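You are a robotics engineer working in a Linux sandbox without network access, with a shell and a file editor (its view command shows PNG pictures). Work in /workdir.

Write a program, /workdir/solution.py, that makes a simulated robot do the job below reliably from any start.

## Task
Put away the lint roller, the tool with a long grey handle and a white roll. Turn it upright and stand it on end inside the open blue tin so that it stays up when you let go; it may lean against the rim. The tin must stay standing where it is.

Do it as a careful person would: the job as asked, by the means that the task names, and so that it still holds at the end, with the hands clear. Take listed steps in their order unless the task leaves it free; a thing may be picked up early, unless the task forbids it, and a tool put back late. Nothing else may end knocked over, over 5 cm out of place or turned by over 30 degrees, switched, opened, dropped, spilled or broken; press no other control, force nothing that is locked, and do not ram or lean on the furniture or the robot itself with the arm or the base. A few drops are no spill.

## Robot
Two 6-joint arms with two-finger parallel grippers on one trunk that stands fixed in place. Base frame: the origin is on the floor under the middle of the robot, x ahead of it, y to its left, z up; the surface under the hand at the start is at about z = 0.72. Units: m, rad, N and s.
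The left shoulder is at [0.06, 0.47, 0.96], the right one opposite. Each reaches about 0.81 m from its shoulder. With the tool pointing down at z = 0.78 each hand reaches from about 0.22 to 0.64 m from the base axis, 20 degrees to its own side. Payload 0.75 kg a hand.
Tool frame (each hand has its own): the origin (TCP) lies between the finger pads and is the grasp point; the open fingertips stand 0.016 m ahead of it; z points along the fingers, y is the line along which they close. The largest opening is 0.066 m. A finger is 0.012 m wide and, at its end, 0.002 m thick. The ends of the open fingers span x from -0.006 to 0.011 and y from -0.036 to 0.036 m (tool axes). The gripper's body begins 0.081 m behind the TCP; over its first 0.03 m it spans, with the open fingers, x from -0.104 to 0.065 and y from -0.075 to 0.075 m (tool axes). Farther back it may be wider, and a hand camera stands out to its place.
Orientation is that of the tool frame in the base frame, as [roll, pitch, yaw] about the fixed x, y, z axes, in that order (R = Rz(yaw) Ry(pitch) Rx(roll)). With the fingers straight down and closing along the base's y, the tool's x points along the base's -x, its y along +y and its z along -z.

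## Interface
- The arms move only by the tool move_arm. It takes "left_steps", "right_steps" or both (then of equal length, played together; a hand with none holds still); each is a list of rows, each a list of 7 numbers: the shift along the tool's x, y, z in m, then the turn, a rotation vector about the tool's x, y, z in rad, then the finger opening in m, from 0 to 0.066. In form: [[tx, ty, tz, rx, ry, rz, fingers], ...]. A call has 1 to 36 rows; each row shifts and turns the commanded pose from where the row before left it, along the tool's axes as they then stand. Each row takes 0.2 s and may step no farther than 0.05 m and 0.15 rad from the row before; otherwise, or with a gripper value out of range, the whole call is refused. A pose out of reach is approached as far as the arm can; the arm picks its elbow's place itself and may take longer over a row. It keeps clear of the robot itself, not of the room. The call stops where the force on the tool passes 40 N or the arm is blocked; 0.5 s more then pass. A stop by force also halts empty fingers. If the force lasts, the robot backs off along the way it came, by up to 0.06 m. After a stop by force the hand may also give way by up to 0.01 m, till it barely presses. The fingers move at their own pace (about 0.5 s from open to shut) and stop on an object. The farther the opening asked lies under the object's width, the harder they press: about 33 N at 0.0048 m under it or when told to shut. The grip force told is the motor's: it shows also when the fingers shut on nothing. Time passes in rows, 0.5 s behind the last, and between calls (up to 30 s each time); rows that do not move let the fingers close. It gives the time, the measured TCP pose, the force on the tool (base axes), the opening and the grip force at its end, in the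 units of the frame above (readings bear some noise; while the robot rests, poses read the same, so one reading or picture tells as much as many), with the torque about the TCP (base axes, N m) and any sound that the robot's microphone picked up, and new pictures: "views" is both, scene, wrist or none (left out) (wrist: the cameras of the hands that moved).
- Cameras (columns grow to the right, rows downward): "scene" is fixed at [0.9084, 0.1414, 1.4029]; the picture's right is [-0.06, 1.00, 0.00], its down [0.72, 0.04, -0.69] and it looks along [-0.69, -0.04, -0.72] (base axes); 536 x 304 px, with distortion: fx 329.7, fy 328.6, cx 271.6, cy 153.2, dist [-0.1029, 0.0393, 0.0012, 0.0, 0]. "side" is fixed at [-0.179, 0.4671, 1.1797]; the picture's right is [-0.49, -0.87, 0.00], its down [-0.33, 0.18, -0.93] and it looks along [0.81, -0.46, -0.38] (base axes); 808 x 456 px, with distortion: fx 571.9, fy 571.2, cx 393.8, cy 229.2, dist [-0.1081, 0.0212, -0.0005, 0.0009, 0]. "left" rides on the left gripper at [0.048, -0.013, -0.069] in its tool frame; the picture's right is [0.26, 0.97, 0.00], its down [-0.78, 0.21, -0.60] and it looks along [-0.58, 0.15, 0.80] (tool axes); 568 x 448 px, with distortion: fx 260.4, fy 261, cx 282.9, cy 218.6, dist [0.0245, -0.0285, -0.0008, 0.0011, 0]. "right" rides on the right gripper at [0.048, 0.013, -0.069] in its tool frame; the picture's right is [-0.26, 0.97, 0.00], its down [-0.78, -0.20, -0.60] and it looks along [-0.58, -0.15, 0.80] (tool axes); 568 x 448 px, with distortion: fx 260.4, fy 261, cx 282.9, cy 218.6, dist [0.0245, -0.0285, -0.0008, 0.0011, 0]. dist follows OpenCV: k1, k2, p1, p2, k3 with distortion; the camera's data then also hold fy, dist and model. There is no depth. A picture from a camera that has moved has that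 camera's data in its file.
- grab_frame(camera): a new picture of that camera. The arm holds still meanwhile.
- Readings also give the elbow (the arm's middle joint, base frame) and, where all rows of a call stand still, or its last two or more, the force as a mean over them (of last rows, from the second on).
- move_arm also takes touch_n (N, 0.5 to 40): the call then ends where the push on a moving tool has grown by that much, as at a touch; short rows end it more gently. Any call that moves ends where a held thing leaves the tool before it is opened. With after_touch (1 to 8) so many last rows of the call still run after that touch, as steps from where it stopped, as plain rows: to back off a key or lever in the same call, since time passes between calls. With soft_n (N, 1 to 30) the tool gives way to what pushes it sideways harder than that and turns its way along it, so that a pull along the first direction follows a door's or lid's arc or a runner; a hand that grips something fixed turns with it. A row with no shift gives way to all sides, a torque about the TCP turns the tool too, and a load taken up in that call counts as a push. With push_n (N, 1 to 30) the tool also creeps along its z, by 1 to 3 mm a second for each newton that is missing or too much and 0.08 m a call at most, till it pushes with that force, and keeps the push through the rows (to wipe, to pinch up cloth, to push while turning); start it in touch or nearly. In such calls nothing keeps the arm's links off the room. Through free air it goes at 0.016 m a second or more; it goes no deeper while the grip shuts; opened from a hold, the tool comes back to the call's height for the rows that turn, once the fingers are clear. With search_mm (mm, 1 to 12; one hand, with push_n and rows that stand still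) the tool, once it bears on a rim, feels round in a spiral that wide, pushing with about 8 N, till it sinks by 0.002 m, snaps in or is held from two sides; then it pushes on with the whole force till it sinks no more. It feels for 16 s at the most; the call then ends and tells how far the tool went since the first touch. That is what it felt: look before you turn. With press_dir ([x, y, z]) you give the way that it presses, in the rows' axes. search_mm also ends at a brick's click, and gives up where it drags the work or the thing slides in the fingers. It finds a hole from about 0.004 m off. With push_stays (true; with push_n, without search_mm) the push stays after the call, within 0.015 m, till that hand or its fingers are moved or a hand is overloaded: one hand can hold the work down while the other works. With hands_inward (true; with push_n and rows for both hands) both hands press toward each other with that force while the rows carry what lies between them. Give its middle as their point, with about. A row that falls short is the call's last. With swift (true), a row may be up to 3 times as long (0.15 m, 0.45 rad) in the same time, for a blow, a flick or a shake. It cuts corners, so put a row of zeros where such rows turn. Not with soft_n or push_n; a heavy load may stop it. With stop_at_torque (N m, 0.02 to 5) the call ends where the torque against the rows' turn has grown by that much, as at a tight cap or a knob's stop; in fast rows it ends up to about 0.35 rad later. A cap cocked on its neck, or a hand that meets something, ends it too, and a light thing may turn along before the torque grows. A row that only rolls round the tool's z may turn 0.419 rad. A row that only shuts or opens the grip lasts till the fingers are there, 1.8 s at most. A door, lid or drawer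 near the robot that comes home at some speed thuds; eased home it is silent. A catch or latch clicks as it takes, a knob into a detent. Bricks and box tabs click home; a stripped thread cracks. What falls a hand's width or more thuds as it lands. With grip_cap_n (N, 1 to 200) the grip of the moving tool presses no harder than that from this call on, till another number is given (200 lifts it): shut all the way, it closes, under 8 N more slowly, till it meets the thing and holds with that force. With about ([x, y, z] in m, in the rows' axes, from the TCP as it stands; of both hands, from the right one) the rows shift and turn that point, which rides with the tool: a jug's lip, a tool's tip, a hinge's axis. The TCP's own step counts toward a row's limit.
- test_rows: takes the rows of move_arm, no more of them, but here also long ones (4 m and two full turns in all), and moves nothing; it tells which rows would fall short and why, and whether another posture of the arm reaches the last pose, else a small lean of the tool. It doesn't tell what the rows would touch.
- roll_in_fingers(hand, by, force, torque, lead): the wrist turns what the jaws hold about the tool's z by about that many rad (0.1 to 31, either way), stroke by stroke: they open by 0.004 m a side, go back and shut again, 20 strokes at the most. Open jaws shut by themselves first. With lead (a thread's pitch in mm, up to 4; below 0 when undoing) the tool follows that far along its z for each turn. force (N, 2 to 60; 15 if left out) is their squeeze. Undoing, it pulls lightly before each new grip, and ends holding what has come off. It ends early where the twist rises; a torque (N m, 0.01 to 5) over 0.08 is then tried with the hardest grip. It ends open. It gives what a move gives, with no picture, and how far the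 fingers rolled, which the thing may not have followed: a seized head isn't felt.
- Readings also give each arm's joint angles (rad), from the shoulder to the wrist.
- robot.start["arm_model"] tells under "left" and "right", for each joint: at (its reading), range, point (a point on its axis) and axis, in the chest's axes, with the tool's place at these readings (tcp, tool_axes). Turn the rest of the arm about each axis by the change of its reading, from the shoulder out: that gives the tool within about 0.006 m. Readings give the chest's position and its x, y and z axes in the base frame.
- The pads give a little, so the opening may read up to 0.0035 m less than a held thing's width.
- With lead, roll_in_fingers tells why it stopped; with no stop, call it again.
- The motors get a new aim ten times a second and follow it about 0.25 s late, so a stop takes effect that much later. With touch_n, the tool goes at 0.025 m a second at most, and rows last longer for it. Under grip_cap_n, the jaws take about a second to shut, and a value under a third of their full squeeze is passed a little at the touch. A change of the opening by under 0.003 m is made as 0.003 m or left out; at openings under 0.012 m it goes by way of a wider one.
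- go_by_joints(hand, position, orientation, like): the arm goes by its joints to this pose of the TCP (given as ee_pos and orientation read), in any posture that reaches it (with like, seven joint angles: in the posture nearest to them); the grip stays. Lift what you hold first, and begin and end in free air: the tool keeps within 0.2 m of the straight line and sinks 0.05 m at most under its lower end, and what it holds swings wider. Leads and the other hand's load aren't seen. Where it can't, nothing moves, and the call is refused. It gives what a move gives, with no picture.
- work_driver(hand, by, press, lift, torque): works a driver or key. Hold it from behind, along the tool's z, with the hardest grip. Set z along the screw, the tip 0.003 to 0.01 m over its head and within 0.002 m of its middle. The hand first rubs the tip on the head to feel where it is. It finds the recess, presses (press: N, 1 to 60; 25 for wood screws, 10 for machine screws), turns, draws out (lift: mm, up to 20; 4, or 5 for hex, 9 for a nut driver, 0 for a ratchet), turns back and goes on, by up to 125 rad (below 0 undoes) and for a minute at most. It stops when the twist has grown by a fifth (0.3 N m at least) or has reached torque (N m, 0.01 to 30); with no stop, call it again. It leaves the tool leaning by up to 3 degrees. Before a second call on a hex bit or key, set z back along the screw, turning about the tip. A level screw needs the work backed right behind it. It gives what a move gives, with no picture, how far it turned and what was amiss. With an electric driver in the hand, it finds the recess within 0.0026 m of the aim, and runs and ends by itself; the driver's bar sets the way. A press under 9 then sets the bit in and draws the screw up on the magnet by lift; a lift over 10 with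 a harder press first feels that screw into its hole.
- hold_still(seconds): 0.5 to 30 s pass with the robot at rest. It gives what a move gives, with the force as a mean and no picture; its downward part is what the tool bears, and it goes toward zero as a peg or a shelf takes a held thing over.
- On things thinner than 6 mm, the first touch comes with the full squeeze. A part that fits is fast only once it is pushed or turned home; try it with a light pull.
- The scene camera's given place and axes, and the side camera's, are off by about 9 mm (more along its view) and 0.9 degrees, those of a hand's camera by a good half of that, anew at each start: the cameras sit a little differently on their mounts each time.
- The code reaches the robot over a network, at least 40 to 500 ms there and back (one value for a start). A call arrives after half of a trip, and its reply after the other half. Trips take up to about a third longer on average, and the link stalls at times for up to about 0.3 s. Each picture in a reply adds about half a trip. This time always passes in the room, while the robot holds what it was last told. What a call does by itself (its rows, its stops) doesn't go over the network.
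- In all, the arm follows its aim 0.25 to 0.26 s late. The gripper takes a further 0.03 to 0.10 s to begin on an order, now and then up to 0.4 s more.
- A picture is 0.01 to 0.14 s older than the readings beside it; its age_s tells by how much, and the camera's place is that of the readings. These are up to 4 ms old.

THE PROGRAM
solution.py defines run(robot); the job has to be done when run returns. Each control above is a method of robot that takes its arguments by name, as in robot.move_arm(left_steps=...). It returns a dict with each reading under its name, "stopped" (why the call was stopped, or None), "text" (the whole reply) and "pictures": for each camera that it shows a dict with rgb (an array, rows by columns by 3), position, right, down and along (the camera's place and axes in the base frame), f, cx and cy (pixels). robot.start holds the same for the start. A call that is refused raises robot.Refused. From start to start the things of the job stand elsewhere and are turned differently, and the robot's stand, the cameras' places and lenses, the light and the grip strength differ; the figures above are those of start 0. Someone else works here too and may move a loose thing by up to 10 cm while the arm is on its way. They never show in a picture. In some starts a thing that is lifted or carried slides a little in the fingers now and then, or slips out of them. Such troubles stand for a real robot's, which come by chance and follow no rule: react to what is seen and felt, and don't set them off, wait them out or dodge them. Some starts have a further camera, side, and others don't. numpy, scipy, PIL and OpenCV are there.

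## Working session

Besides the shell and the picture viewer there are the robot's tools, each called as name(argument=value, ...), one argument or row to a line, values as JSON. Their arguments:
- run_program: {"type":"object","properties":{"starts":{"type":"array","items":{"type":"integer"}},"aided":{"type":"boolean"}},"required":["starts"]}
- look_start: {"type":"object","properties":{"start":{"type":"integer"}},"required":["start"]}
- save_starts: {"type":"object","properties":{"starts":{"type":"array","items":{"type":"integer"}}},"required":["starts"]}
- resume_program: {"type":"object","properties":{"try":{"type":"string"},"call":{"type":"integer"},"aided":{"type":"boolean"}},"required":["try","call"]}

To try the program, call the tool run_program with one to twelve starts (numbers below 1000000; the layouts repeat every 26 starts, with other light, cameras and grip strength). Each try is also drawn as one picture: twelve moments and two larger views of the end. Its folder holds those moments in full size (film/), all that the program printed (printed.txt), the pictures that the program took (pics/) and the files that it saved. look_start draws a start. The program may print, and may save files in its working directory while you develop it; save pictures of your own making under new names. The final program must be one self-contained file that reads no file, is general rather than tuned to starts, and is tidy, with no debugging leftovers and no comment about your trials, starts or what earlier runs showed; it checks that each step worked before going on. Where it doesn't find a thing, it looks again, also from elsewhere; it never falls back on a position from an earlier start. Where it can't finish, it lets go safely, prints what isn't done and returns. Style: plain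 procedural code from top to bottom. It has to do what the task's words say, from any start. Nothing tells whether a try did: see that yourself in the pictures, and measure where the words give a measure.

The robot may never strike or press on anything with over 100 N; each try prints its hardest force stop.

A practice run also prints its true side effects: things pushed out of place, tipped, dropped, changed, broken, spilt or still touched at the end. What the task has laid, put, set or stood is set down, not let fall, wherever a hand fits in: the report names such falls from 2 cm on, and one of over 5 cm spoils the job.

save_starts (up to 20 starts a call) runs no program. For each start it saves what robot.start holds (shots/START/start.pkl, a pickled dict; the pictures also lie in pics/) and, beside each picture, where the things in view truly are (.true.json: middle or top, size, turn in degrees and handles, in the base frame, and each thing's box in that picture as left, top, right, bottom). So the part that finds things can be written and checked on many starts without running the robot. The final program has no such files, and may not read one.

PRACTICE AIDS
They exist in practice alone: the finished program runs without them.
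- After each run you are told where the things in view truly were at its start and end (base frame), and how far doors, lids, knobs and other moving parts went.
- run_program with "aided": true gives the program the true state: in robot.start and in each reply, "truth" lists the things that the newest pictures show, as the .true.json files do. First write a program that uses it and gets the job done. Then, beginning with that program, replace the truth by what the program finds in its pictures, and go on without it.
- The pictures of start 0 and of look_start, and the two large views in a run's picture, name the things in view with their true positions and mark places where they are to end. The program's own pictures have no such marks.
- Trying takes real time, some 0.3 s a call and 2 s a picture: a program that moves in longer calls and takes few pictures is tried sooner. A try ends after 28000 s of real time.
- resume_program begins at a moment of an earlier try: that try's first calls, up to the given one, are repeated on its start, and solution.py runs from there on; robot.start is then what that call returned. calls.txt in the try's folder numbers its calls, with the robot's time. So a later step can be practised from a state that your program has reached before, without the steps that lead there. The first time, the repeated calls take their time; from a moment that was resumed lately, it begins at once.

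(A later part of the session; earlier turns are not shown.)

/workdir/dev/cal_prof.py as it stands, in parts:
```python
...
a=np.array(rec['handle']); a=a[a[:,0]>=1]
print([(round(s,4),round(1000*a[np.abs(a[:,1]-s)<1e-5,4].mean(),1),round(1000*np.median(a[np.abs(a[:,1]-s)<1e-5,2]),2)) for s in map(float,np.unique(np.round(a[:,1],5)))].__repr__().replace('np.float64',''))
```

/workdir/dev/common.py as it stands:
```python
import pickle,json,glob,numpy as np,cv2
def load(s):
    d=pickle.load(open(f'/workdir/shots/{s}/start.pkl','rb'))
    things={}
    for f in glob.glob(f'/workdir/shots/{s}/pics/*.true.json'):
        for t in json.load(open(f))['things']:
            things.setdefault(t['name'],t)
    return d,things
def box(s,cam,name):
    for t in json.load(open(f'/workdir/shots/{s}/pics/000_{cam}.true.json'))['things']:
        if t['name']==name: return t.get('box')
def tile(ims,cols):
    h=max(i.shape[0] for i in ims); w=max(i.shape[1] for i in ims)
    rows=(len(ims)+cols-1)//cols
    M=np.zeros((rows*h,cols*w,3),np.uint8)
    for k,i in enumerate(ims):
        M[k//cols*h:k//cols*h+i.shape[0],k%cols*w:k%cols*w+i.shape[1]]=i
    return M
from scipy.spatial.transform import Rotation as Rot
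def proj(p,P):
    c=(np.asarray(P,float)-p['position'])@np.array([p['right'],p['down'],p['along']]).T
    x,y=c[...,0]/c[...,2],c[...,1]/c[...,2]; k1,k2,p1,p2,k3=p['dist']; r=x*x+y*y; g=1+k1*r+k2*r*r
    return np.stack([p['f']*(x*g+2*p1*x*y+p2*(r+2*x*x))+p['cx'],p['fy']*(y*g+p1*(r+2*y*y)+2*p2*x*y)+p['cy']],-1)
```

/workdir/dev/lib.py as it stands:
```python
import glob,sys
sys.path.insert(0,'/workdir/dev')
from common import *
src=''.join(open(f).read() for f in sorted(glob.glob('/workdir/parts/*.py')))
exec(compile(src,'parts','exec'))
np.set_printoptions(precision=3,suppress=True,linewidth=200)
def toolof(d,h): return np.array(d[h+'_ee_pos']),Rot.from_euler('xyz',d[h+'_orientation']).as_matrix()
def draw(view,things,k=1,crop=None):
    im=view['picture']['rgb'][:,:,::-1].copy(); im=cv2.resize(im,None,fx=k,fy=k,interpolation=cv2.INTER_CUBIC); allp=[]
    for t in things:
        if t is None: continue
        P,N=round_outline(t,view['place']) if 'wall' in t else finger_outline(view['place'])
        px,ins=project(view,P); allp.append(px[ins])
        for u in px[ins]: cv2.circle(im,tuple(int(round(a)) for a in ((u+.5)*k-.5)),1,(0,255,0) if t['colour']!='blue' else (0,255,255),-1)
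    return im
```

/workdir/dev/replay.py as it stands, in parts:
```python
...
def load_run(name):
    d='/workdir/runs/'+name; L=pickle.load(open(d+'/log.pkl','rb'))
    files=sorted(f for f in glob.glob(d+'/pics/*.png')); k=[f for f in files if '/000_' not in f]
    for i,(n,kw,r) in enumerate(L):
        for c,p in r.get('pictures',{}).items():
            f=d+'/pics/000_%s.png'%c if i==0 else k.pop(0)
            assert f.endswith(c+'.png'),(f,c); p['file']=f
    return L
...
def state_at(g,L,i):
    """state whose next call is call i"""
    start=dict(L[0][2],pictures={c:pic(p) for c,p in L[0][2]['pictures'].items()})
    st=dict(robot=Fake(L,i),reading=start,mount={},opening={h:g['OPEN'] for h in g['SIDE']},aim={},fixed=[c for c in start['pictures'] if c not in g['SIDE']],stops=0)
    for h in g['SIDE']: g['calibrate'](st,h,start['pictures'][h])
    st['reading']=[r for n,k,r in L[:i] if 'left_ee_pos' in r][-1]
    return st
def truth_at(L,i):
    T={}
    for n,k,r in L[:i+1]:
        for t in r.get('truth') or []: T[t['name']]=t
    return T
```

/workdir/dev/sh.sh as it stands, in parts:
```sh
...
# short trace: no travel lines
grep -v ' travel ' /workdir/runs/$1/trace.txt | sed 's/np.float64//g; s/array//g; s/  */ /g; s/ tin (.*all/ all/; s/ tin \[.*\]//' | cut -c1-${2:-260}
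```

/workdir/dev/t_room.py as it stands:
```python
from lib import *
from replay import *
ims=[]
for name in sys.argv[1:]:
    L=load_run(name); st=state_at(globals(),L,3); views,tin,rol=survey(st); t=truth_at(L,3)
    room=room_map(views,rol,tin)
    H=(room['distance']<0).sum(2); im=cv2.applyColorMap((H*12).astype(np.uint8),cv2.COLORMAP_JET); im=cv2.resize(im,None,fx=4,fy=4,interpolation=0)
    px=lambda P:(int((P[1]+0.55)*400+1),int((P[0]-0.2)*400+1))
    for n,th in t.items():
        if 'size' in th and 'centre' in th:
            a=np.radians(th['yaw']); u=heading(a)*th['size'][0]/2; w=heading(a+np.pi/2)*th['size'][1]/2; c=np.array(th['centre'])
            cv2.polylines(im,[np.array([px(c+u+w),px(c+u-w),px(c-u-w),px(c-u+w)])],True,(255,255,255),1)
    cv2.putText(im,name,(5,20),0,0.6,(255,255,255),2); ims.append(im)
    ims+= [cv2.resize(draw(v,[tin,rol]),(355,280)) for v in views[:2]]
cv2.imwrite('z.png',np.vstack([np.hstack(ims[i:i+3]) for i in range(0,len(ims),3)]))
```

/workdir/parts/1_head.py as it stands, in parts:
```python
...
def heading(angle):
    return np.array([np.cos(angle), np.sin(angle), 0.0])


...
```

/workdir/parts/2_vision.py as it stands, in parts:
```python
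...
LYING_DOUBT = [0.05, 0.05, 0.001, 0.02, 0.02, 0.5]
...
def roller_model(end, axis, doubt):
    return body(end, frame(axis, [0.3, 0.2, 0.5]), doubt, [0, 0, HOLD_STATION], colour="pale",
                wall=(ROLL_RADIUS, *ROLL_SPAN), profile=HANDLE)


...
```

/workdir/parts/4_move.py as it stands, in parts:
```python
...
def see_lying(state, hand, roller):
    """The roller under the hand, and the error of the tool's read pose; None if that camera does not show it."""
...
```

```bash
cd /workdir && sed 's/np.float64//g; s/array//g; s/  */ /g; s/ tin (.*all/ all/; s/ all .*TRUE/ TRUE/' runs/008_start25/trace.txt | cut -c1-230 | grep -v 'travel r'
```

```text
#1 2.9 travel l to [0.323 0.326 1.06 ] dp [-2. 1. 7.] way [ 0.182 -0.599 0.599 0. -0.623 0.681] lead [ 2. -8. 0. 2. 4. 2.] F 10 st 0.321 gap 0.066 j5 0.002
#7 0.0 survey 0.8s tin (([ 0.458, -0.101, 0.72 ]), ([64., 26., 36., 84.])) c [0.457 0.241 0.745] ax [0.465 0.885 0.011] seen [ 77. 43. 98. 103.] TRUE c [0.454, 0.245, 0.746] yaw -117.0 tilt 0 tin [0.458, -0.1, 0.775] mounts ['righ
plan 1.5s {'cost': (23.35393678480334), 'hand': 'left', 'shape': (0.14, (0.0), -1), 'grip': (([-0.137, 0. , -0.004]), ([ 1., 0., -0.])), 'sideways': (0.0), 'twist': (1.5818723383262103), 'width': 0.025, 'opening': 0.05200000000000
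#8 15.7 travel l to [0.47 0.267 0.807] dp [ 2. -1. 2.] way [ 0.034 1.179 -0.609 0.015 0.072 1.58 ] lead [ 2. 7. -4. 6. 3. -1.] F 15 st 0.461 gap 0.066 j5 -0.01
#9 16.8 travel l to [0.47 0.267 0.807] dp [-1. 1. 0.] way [-0.001 0.002 0.006 0.003 -0.001 -0.005] lead [ 1. 9. 4. 7. 3. -5.] F 6 st 0.460 gap 0.066 j5 -0.012
#13 0.0 lying 0.4s c [0.454 0.243 0.745] ax [0.474 0.88 0.016] seen [ 96. 91. 105.] err [ 2. 1.7 -2.5 -2. 0.2 3.6] TRUE c [0.454, 0.245, 0.746] yaw -117.0 tilt 0 tin [0.458, -0.1, 0.775]
#14 20.9 fingers left 0.052000000000000005 0.052 0.0
#15 22.7 travel l to [0.466 0.266 0.772] dp [ 2. -0. 2.] way [-0.023 0.061 0.016 0.044 -0.075 0.02 ] lead [-5. 10. 5. 7. -2. -4.] F 6 st 0.456 gap 0.052 j5 -0.059
#19 0.0 lying 0.5s c [0.453 0.242 0.746] ax [ 0.473 0.881 -0.005] seen [ 99. 71. 114.] err [ 1. 0.9 -3.2 -2.7 1.4 3.7] TRUE c [0.454, 0.245, 0.746] yaw -117.0 tilt 0 tin [0.458, -0.1, 0.775]
#19 0.0 fingers left 0.052000000000000005 0.052 0.1
#20 27.0 travel l to [0.465 0.266 0.747] dp [ 1. -2. 1.] way [-0.002 0.053 0.012 0.008 -0.069 -0.014] lead [ -2. 8. 16. 4. -15. -8.] F 8 st 0.455 gap 0.052 j5 -0.07
#24 0.0 lying 0.4s c [0.454 0.243 0.745] ax [0.477 0.879 0.004] seen [ 94. 93. 102.] err [ 1.8 1.2 -2.9 -1.9 1. 3.4] TRUE c [0.454, 0.245, 0.746] yaw -117.0 tilt 0 tin [0.458, -0.1, 0.775]
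#25 31.1 fingers left 0.033 0.033 0.0
#26 32.2 travel l to [0.465 0.267 0.744] dp [ 0. -0. 0.] way [ 0.006 0.004 0.009 -0.009 -0.015 0.004] lead [ 2. 10. 14. 1. -11. 0.] F 6 st 0.453 gap 0.033 j5 -0.054
#27 33.9 fingers left 0 0.0217 33.2
#28 37.0 travel l to [0.465 0.266 0.805] dp [ 3. -2. 3.] way [ 0. -0.127 -0.009 -0.006 0.136 0.01 ] lead [ 2. -36. 2. 2. 0. -2.] F 11 st 0.457 gap 0.0217 j5 -0.04
#32 0.0 held 0.3s grip (([-0.136, 0.014, -0.006]), ([ 0.997, -0.067, 0.033])) end-foot [-49. 242. 89.] c [0.46 0.237 0.809] ax [ 0.47 0.882 -0.001] seen [ 37. 91. 111.] TRUE c [0.457, 0.242, 0.809] yaw -117.0 tilt 1 tin [0.458, -0
#34 42.6 travel l to [0.468 0.264 0.847] dp [ 4. -1. 3.] way [ 0. -0.072 -0.03 -0.003 0.101 0.005] lead [ 2. -36. 1. -7. 1. 9.] F 11 st 0.465 gap 0.0217 j5 -0.04
#36 52.0 travel l to [0.438 0.236 0.805] dp [-1. -1. 0.] way [-0.072 0.049 0.093 -0.04 -0.117 -2.179] lead [ -2. 7. 3. 2. -1. -12.] F 6 st 0.446 gap 0.0217 j5 0.009
#40 0.0 held 0.4s grip (([-0.135, 0.021, 0.005]), ([ 0.995, -0.099, -0.021])) end-foot [116. 350. 80.] c [0.464 0.245 0.802] ax [-0.995 -0.097 0.021] seen [ 1. 111. 90.] TRUE c [0.46, 0.236, 0.806] yaw 5.0 tilt 3 tin [0.458, -0.1,
#41 56.2 travel l to [0.439 0.229 0.776] dp [ 2. -2. 1.] way [-0.012 0.074 -0.017 0.009 -0.053 -0.021] lead [-5. 6. -5. 10. -5. -9.] F 14 st 0.450 gap 0.0217 j5 0.007
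#45 0.0 held 0.4s grip (([-0.131, 0.022, 0.01 ]), ([ 0.995, -0.099, -0.027])) end-foot [117. 346. 47.] c [0.464 0.239 0.77 ] ax [-0.994 -0.107 0.024] seen [ 78. 106. 95.] TRUE c [0.465, 0.229, 0.778] yaw 5.0 tilt 3 tin [0.458, -0.
#46 60.3 travel l to [0.442 0.228 0.755] dp [ 2. -1. 2.] way [-0. 0.053 -0.009 0.007 -0.035 0.004] lead [ -5. 6. -1. 7. -10. -4.] F 11 st 0.454 gap 0.0217 j5 -0.003
#47 61.4 travel l to [0.442 0.228 0.754] dp [-0. -2. 1.] way [-0. 0.003 0.009 -0.003 -0.006 -0.008] lead [-3. 8. 9. 3. -8. -5.] F 5 st 0.453 gap 0.0217 j5 0.007
#48 62.4 travel l to [0.442 0.228 0.75 ] dp [-2. -0. -2.] way [ 0.002 0.01 0.002 0.007 -0.007 -0.001] lead [ 1. 4. 5. 0. -4. 4.] F 12 st 0.452 gap 0.0217 j5 -0.003
#49 64.1 fingers left 0.052000000000000005 0.0517 0.2
#49 64.1 fingers left 0.052000000000000005 0.0517 0.2
#50 68.2 travel l to [0.44 0.227 0.837] dp [ 3. -1. 5.] way [-0. -0.181 -0.033 0.001 0.214 -0.002] lead [ 1. -29. -4. 1. 4. -6.] F 8 st 0.459 gap 0.0517 j5 -0.003
#51 69.4 travel l to [0.443 0.226 0.842] dp [ 1. -0. 2.] way [ 0. -0. 0. 0. -0. 0.] lead [ 1. -29. 5. 1. -6. -6.] F 7 st 0.461 gap 0.0658 j5 -0.003
#52 73.3 travel l to [0.323 0.326 1.06 ] dp [-3. 1. 9.] way [ 0.069 -1.072 0.608 -0.003 -0.139 0.567] lead [-0. -5. 4. 3. -3. -3.] F 12 st 0.322 gap 0.0658 j5 0.007
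#57 0.0 survey 0.7s tin (([ 0.458, -0.096, 0.72 ]), ([61., 24., 35., 84.])) c [0.473 0.231 0.745] ax [-0.998 -0.067 0.007] seen [ 82. 58. 129. 119.] TRUE c [0.463, 0.228, 0.746] yaw 5.0 tilt 0 tin [0.458, -0.1, 0.775] mounts ['rig
plan 0.3s {'cost': (5.1684952107934325), 'hand': 'left', 'shape': (0.155, (0.4537856055185257), 1), 'grip': (([0.142, 0. , 0.067]), ([-0.899, 0. , -0.438])), 'sideways': (-0.17453292519943295), 'twist': (1.797108044374168), 'width
#58 84.1 travel l to [0.425 0.217 0.808] dp [ 1. -3. 4.] way [-0.304 1.092 -0.344 0.705 -0.154 1.79 ] lead [-1. 13. -7. 3. -6. 0.] F 12 st 0.406 gap 0.0658 j5 -0.698
#59 85.2 travel l to [0.425 0.217 0.808] dp [-1. -1. -0.] way [ 0.002 0.008 0.003 0. 0.001 -0.004] lead [ 0. 13. 2. -1. 2. -1.] F 7 st 0.403 gap 0.0658 j5 -0.703
#63 0.0 lying 0.3s c [0.517 0.139 0.745] ax [-0.941 -0.339 0.003] seen [ 31. 125. 102.] err [ 1.3 1.6 2.5 -1.6 2. 1.5] TRUE c [0.51, 0.138, 0.746] yaw 21.0 tilt 90 tin [0.458, -0.1, 0.775]
#63 0.0 fingers left 0.066 0.0658 0.0
#64 91.6 travel l to [0.386 0.2 0.887] dp [-0. -0. 4.] way [-0.101 -0.202 -0. -0.117 0.208 0.08 ] lead [ -1. -27. -0. -10. 2. 10.] F 10 st 0.403 gap 0.0658 j5 -0.592
#65 92.8 travel l to [0.386 0.2 0.891] dp [-0. -0. 1.] way [ 0. -0. 0. -0. 0. 0.] lead [ -1. -27. -0. -10. 0. 10.] F 9 st 0.403 gap 0.0658 j5 -0.592
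#66 100.0 travel l to [0.323 0.326 1.06 ] dp [-4. 1. 8.] way [ 0.406 -0.849 0.332 -0.592 -0.043 -1.868] lead [ 7. -5. 2. -8. -3. 10.] F 11 st 0.321 gap 0.0658 j5 0.002
#71 0.0 survey 0.6s tin (([ 0.461, -0.1 , 0.72 ]), ([62., 24., 37., 84.])) c [0.518 0.139 0.745] ax [-0.938 -0.345 0.009] seen [105. 66. 117. 102.] TRUE c [0.51, 0.138, 0.746] yaw 21.0 tilt 90 tin [0.458, -0.1, 0.775] mounts ['rig
plan 1.3s {'cost': (11.0901319706714), 'hand': 'left', 'shape': (0.14, (0.3490658503988659), -1), 'grip': (([-0.129, 0. , 0.044]), ([ 0.94 , 0. , -0.342])), 'sideways': (0.0), 'twist': (-1.320867809396988), 'width': 0.025, 'openin
#72 109.6 travel l to [0.492 0.13 0.808] dp [ 1. -1. 2.] way [-0.273 1.38 -0.944 0.374 0.088 -1.307] lead [-3. 5. 1. 3. -3. -6.] F 18 st 0.521 gap 0.0658 j5 -0.372
#73 110.7 travel l to [0.492 0.13 0.808] dp [ 1. -2. 2.] way [ 0. -0. 0.011 0. -0.006 -0.002] lead [ -1. 3. 18. 2. -12. -4.] F 4 st 0.521 gap 0.0658 j5 -0.374
#77 0.0 lying 0.4s c [0.516 0.142 0.745] ax [-0.94 -0.342 0.011] seen [ 78. 101. 117.] err [ 0.7 1.4 -2.7 -0.2 1.2 2.5] TRUE c [0.51, 0.138, 0.746] yaw 21.0 tilt 90 tin [0.458, -0.1, 0.775]
#78 114.8 fingers left 0.052000000000000005 0.0517 0.0
#79 116.9 travel l to [0.49 0.131 0.774] dp [-0. -1. 0.] way [-0.003 0.038 0.064 0.044 -0.118 -0.016] lead [ -0. 4. 15. 2. -10. -1.] F 7 st 0.511 gap 0.0517 j5 -0.419
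#83 0.0 lying 0.4s c [0.516 0.141 0.745] ax [-0.937 -0.348 0.013] seen [80. 90. 94.] err [ 1.2 2.2 -0.3 -0.7 2.6 3.2] TRUE c [0.51, 0.138, 0.746] yaw 21.0 tilt 90 tin [0.458, -0.1, 0.775]
#83 0.0 fingers left 0.052000000000000005 0.0517 0.1
#84 121.1 travel l to [0.489 0.129 0.745] dp [-1. 1. -1.] way [-0.009 0.055 0.006 0.055 -0.056 -0.059] lead [-4. 6. 10. 2. -8. -4.] F 6 st 0.509 gap 0.0517 j5 -0.475
#88 0.0 lying 0.4s c [0.518 0.142 0.745] ax [-0.943 -0.333 0.003] seen [60. 95. 81.] err [-0.6 1.7 1.4 -1. 2.8 3.1] TRUE c [0.51, 0.138, 0.746] yaw 21.0 tilt 90 tin [0.458, -0.1, 0.775]
#89 125.2 fingers left 0.033 0.0328 0.0
#90 126.2 travel l to [0.493 0.131 0.741] dp [ 1. -1. 3.] way [ 0.004 0.012 -0.011 0.021 -0.01 -0.001] lead [ 4. 11. -8. 3. -10. -1.] F 17 st 0.510 gap 0.0328 j5 -0.497
#91 128.0 fingers left 0 0.0161 32.7
#92 130.8 travel l to [0.494 0.13 0.804] dp [ 0. 2. -2.] way [-0.002 -0.118 0.003 -0.046 0.105 0.068] lead [ -3. -41. 10. 2. -1. -3.] F 15 st 0.510 gap 0.0161 j5 -0.447
#96 0.0 held 0.4s grip (([-0.12 , 0.017, 0.056]), ([ 0.903, -0.1 , -0.417])) end-foot [157. 284. 76.] c [0.516 0.145 0.8 ] ax [-0.924 -0.382 0.037] seen [ 9. 100. 85.] TRUE c [0.51, 0.139, 0.803] yaw 21.0 tilt 90 tin [0.458, -0.1,
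#98 136.1 travel l to [0.495 0.132 0.802] dp [-1. 0. -0.] way [-0. 0. -0. -0. 0. 0.] lead [ -3. -41. 10. 2. -1. -3.] F 15 st 0.510 gap 0.0161 j5 -0.447
#99 139.2 travel l to [0.497 0.234 0.822] dp [-0. 1. 1.] way [ 0.152 -0.11 0.12 -0.043 0.15 -0.378] lead [ 1. -33. -0. -1. 10. -4.] F 19 st 0.489 gap 0.0161 j5 -0.401
#103 0.0 held 0.4s grip (([-0.124, 0.007, 0.057]), ([ 0.911, -0.064, -0.407])) end-foot [117. 439. 92.] c [0.515 0.256 0.82 ] ax [-0.589 -0.805 0.075] seen [ 6. 98. 99.] TRUE c [0.506, 0.25, 0.824] yaw 55.0 tilt 90 tin [0.458, -0.
#104 143.7 travel l to [0.487 0.238 0.781] dp [ 0. -2. 1.] way [-0.009 0.057 0.06 0.034 -0.099 -0.064] lead [-0. 6. 8. 3. -4. 2.] F 5 st 0.478 gap 0.016 j5 -0.435
#108 0.0 held 0.4s grip (([-0.126, 0.011, 0.059]), ([ 0.914, -0.065, -0.4 ])) end-foot [106. 443. 50.] c [0.504 0.261 0.777] ax [-0.588 -0.806 0.063] seen [15. 98. 98.] TRUE c [0.496, 0.251, 0.782] yaw 55.0 tilt 90 tin [0.458, -0.
#109 147.8 travel l to [0.488 0.233 0.757] dp [ 1. -3. 1.] way [-0.004 0.062 -0.021 0.012 -0.03 -0.021] lead [-0. 6. -8. 3. 1. 0.] F 15 st 0.482 gap 0.016 j5 -0.447
#110 148.9 travel l to [0.488 0.232 0.753] dp [ 1. -2. 2.] way [ 0.002 0.008 0.001 0.002 0.001 -0. ] lead [ 4. 7. -4. 3. 2. -0.] F 14 st 0.482 gap 0.016 j5 -0.449
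#111 150.2 travel l to [0.488 0.232 0.747] dp [ 2. -1. 3.] way [ 0.001 0.015 0.002 0.004 -0.01 -0.008] lead [ 3. 12. 8. 3. -3. -7.] F 7 st 0.482 gap 0.016 j5 -0.454
#112 152.0 fingers left 0.052000000000000005 0.052 0.1
#112 152.0 fingers left 0.052000000000000005 0.052 0.1
#113 156.1 travel l to [0.469 0.209 0.831] dp [ 1. -2. 3.] way [-0.064 -0.17 -0.01 -0.056 0.188 0.034] lead [ -2. -33. -1. -2. 1. 3.] F 9 st 0.485 gap 0.052 j5 -0.394
#114 157.5 travel l to [0.47 0.207 0.835] dp [-0. -1. 1.] way [ 0. -0. 0. 0. -0. 0.] lead [ -1. -31. -1. 1. 1. 1.] F 7 st 0.485 gap 0.066 j5 -0.391
#115 161.8 travel l to [0.323 0.326 1.06 ] dp [-2. 0. 9.] way [ 0.21 -1.187 0.737 -0.391 -0.186 1.773] lead [ 4. -12. 11. -2. -3. 2.] F 11 st 0.323 gap 0.066 j5 0.002
#120 0.0 survey 0.7s tin (([ 0.461, -0.099, 0.72 ]), ([63., 18., 37., 84.])) c [0.508 0.248 0.745] ax [-0.584 -0.812 0.004] seen [ 98. 80. 110. 110.] TRUE c [0.499, 0.247, 0.746] yaw 55.0 tilt 90 tin [0.458, -0.1, 0.775] mounts ['
plan 0.3s {'cost': (3.2513475388970745), 'hand': 'left', 'shape': (0.155, (0.4537856055185257), 1), 'grip': (([0.142, 0. , 0.067]), ([-0.899, 0. , -0.438])), 'sideways': (-0.17453292519943295), 'twist': (1.3715494239842867), 'widt
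#121 170.9 travel l to [0.488 0.202 0.808] dp [ 1. -3. 2.] way [-0.224 1.459 -1.067 0.442 0.49 1.37 ] lead [-2. 2. 7. 6. -7. 2.] F 22 st 0.541 gap 0.066 j5 -0.436
#122 171.9 travel l to [0.488 0.202 0.808] dp [ 1. -2. 1.] way [ 0.001 -0.003 0.017 0.003 -0.01 -0.002] lead [ 1. -39. 19. 4. -12. -0.] F 23 st 0.540 gap 0.066 j5 -0.44
#126 0.0 lying 0.4s c [0.505 0.251 0.746] ax [-0.598 -0.802 -0.004] seen [ 34. 84. 113.] err [-0.3 0.2 -2. -3. 2.1 1.4] TRUE c [0.499, 0.247, 0.746] yaw 55.0 tilt 90 tin [0.458, -0.1, 0.775]
#127 175.9 fingers left 0.052000000000000005 0.052 0.0
#128 178.0 travel l to [0.479 0.209 0.774] dp [ 1. -0. 1.] way [-0.025 0.033 0.093 0.081 -0.088 -0.072] lead [-6. 8. 7. 4. -2. -5.] F 6 st 0.525 gap 0.052 j5 -0.525
#132 0.0 lying 0.4s c [0.506 0.251 0.746] ax [-0.589 -0.808 0.002] seen [27. 71. 85.] err [ 0.1 1.2 -0.9 -0.6 0.5 0.2] TRUE c [0.499, 0.247, 0.746] yaw 55.0 tilt 90 tin [0.458, -0.1, 0.775]
#132 0.0 fingers left 0.052000000000000005 0.052 0.1
#133 182.3 travel l to [0.478 0.21 0.749] dp [1. 0. 1.] way [ 0.02 0.039 -0.002 -0.053 -0.045 -0.003] lead [ 1. 9. 3. -3. -3. -4.] F 5 st 0.525 gap 0.052 j5 -0.473
#137 0.0 lying 0.4s c [0.505 0.251 0.746] ax [-0.594 -0.804 -0.002] seen [37. 68. 81.] err [-0.6 1.3 7.6 0.4 -0.2 2.5] TRUE c [0.499, 0.247, 0.746] yaw 55.0 tilt 90 tin [0.458, -0.1, 0.775]
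#138 186.2 travel l to [0.477 0.21 0.74 ] dp [ 1. -1. 1.] way [-0.002 0.004 0.024 0.003 -0.045 0.031] lead [ -0. 7. 12. -4. -12. 7.] F 15 st 0.522 gap 0.0514 j5 -0.483
#142 0.0 lying 0.4s c [0.505 0.251 0.745] ax [-0.595 -0.804 -0.002] seen [38. 71. 77.] err [-0.7 1.8 7.2 0.8 -0.5 2.7] TRUE c [0.499, 0.247, 0.746] yaw 55.0 tilt 90 tin [0.458, -0.1, 0.775]
#143 190.2 fingers left 0.033 0.0332 0.1
#144 191.3 travel l to [0.476 0.21 0.736] dp [ 1. -2. 3.] way [ 0.005 0.001 0.007 -0.009 -0.009 0.007] lead [ 6. 8. 16. -9. -14. 5.] F 14 st 0.521 gap 0.033 j5 -0.476
#145 193.0 fingers left 0 0.0156 32.7
 !! STOP stopped in row 1 (left hand): the force on the tool passed its limit at 52 N (the readings are from after the stop); the commanded pose is now the measured one
#146 194.0 fingers left 0.066 0.047 0.1
#147 197.8 travel l to [0.46 0.173 0.822] dp [ 1. -2. 3.] way [-0.069 -0.088 -0.127 -0.044 0.221 0.036] lead [ 2. -35. -5. -10. 1. -7.] F 9 st 0.539 gap 0.066 j5 -0.421
#148 199.1 travel l to [0.46 0.171 0.824] dp [ 0. -0. 1.] way [ 0. 0. -0. -0. 0. 0.] lead [ 2. -35. -5. -10. 1. -7.] F 9 st 0.539 gap 0.066 j5 -0.421
#149 204.7 travel l to [0.323 0.326 1.06 ] dp [-1. 1. 10.] way [ 0.305 -1.405 1.068 -0.421 -0.53 -1.37 ] lead [-14. -15. 19. 20. -19. -40.] F 11 st 0.326 gap 0.066 j5 0.03
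#154 0.0 survey 0.8s tin (([ 0.46 , -0.098, 0.72 ]), ([63., 22., 37., 84.])) c [0.51 0.248 0.745] ax [-0.587 -0.809 0.006] seen [106. 73. 109. 112.] TRUE c [0.502, 0.245, 0.746] yaw 55.0 tilt 90 tin [0.458, -0.1, 0.775] mounts ['r
plan 0.3s {'cost': (3.0161567062281227), 'hand': 'left', 'shape': (0.155, (0.4537856055185257), 1), 'grip': (([0.142, 0. , 0.067]), ([-0.899, 0. , -0.438])), 'sideways': (-0.17453292519943295), 'twist': (1.381114937868908), 'width
#155 213.8 travel l to [0.49 0.202 0.808] dp [ 1. -4. 6.] way [-0.239 1.462 -1.067 0.468 0.474 1.348] lead [ -1. 9. -3. 0. -3. -10.] F 21 st 0.541 gap 0.066 j5 -0.457
#156 214.9 travel l to [0.49 0.202 0.808] dp [ 0. -1. -0.] way [ 0.013 0.004 0.007 -0.019 -0.006 -0.014] lead [ 4. 5. 14. -4. -11. -18.] F 4 st 0.541 gap 0.066 j5 -0.438
#160 0.0 lying 0.4s c [0.507 0.248 0.746] ax [-0.593 -0.805 0. ] seen [ 35. 98. 116.] err [ 1.9 1.2 -2.4 -2.6 1.5 2. ] TRUE c [0.502, 0.245, 0.746] yaw 55.0 tilt 90 tin [0.458, -0.1, 0.775]
#161 219.0 fingers left 0.052000000000000005 0.052 0.1
#162 221.1 travel l to [0.479 0.204 0.774] dp [ 1. -1. 1.] way [-0.034 0.027 0.089 0.07 -0.087 -0.075] lead [ -2. 7. 17. 1. -8. -18.] F 6 st 0.528 gap 0.052 j5 -0.51
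#166 0.0 lying 0.4s c [0.508 0.249 0.746] ax [-0.603 -0.798 -0.005] seen [36. 65. 87.] err [ 0.6 -0.2 6.9 -1. 0.8 2.1] TRUE c [0.502, 0.245, 0.746] yaw 55.0 tilt 90 tin [0.458, -0.1, 0.775]
#167 224.8 travel l to [0.481 0.207 0.764] dp [-2. 2. -2.] way [ 0.015 0.004 0.026 -0.012 -0.045 0.018] lead [ 4. 8. 8. -7. -8. -10.] F 7 st 0.523 gap 0.052 j5 -0.501
#171 0.0 lying 0.5s c [0.508 0.249 0.746] ax [-0.591 -0.807 -0.004] seen [26. 63. 87.] err [-0.7 1.3 0.2 -0.4 0.4 1. ] TRUE c [0.502, 0.245, 0.746] yaw 55.0 tilt 90 tin [0.458, -0.1, 0.775]
#172 228.7 travel l to [0.483 0.206 0.771] dp [-0. -0. -1.] way [ 0.009 0.002 -0.045 -0.029 0.037 -0.015] lead [ 3. 9. -17. -6. 10. -14.] F 18 st 0.529 gap 0.052 j5 -0.471
#176 0.0 lying 0.4s None err None TRUE c [0.502, 0.245, 0.746] yaw 55.0 tilt 90 tin [0.458, -0.1, 0.775]
#176 0.0 fingers left 0.052000000000000005 0.052 0.0
#177 235.2 travel l to [0.469 0.165 0.849] dp [ 2. -3. 6.] way [-0.072 -0.065 -0.162 -0.037 0.231 0.042] lead [ 0. -37. 6. -9. -5. -10.] F 12 st 0.554 gap 0.052 j5 -0.436
#178 236.6 travel l to [0.471 0.162 0.855] dp [-1. -1. 1.] way [ 0. -0. 0. -0. 0. 0.] lead [ 0. -35. 7. -6. -7. -17.] F 7 st 0.554 gap 0.066 j5 -0.433
#179 242.3 travel l to [0.323 0.326 1.06 ] dp [-1. 1. 10.] way [ 0.308 -1.409 1.185 -0.433 -0.63 -1.396] lead [ -7. -17. 16. 10. -10. -22.] F 12 st 0.325 gap 0.066 j5 0.016
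```

```bash
cd /workdir/dev && python t_room.py 008_start1 008_start10 008_start25
```

```text
(no output)
```

View /workdir/dev/z.png

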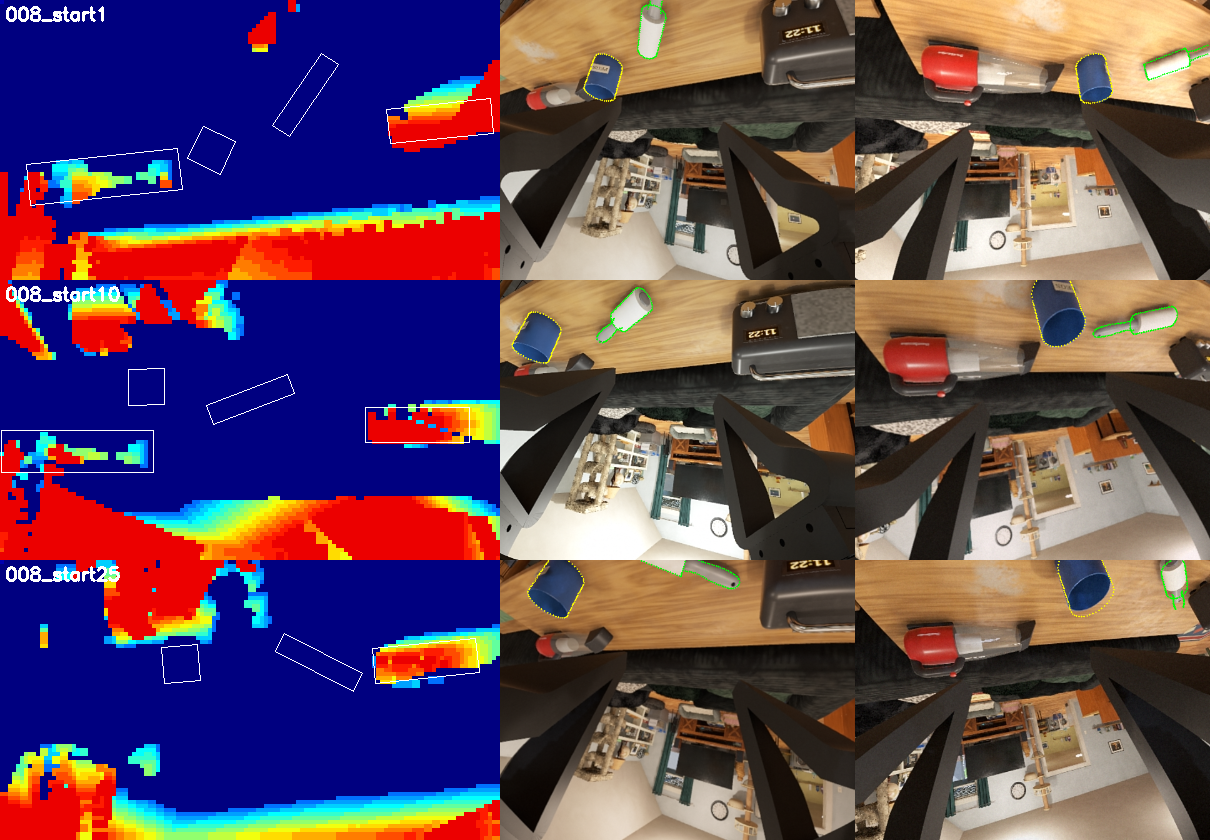

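```bash
cd /workdir/dev && cat > t_lying.py <<'E'
from lib import *
from replay import *
name=sys.argv[1]; L=load_run(name); ims=[]
_b=best_roller
def best_roller(f):
    global B; B=_b(f); return B
for i in map(int,sys.argv[2:]):
    j=i
    while L[j][0]!='hold_still': j-=1
    hand=L[j+1][1]['camera']
    st=state_at(globals(),L,j); t=truth_at(L,i)['lint roller']; ax=-heading(np.radians(t['yaw']))
    r,e=see_lying(st,hand,roller_model(np.array(t['centre'])-0.1085*ax,ax,LYING_DOUBT))
    v,tin,rol=B
    print(i,rol['seen'],np.round(v[0]['moved']*[1e3,1e3,1e3,57,57,57],1),tin and tin['seen'])
    ims+=[draw(v[0],[tin,rol]),cv2.cvtColor((v[0]['maps']['pale']*255).astype(np.uint8),cv2.COLOR_GRAY2BGR)]
cv2.imwrite('z.png',tile(ims,4))
E
python t_lying.py 008_start25 126 137 166 176
```

```text
Traceback (most recent call last):
  File "/workdir/dev/t_lying.py", line 13, in <module>
    v,tin,rol=B
              ^
NameError: name 'B' is not defined
```

View /workdir/dev/z.png

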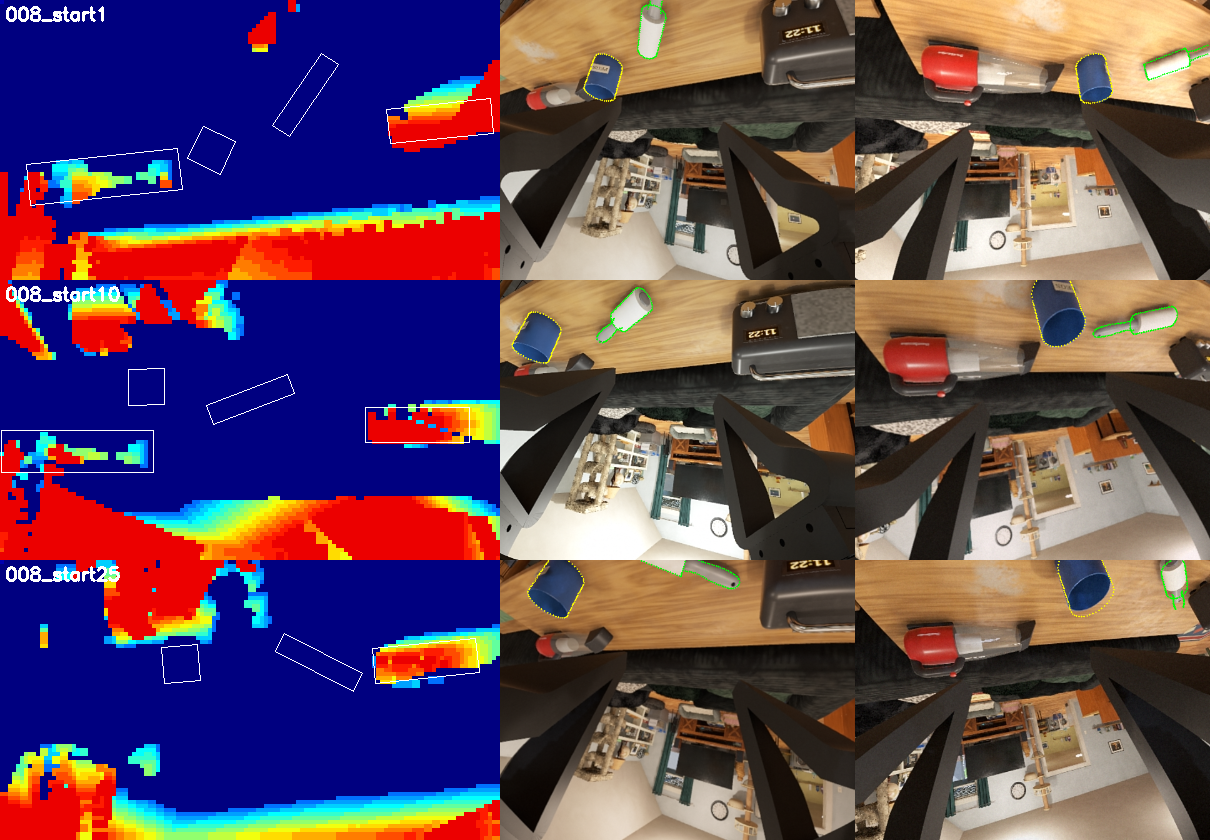

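```bash
cd /workdir/dev && sed -i 's/^for i in map/import lib; lib.best_roller=best_roller\nfor i in map/' t_lying.py && python t_lying.py 008_start25 126 137 166 176
```

```text
126 [ 31. 101. 111.] [ 1.7  1.6 -1.2 -2.8  1.8  2.1] [ 0. 36. 84.]
137 [37. 68. 81.] [-1.6  1.4  6.8  0.3 -0.2  2.3] [ 0. 37. 84.]
166 [36. 65. 90.] [-0.4 -0.1  6.7 -0.6  0.6  1.9] [ 0. 38. 84.]
176 [24. 82. 84.] [-1.9  0.7  0.8 -1.5  1.4  0.2] [ 0. 36. 84.]
```

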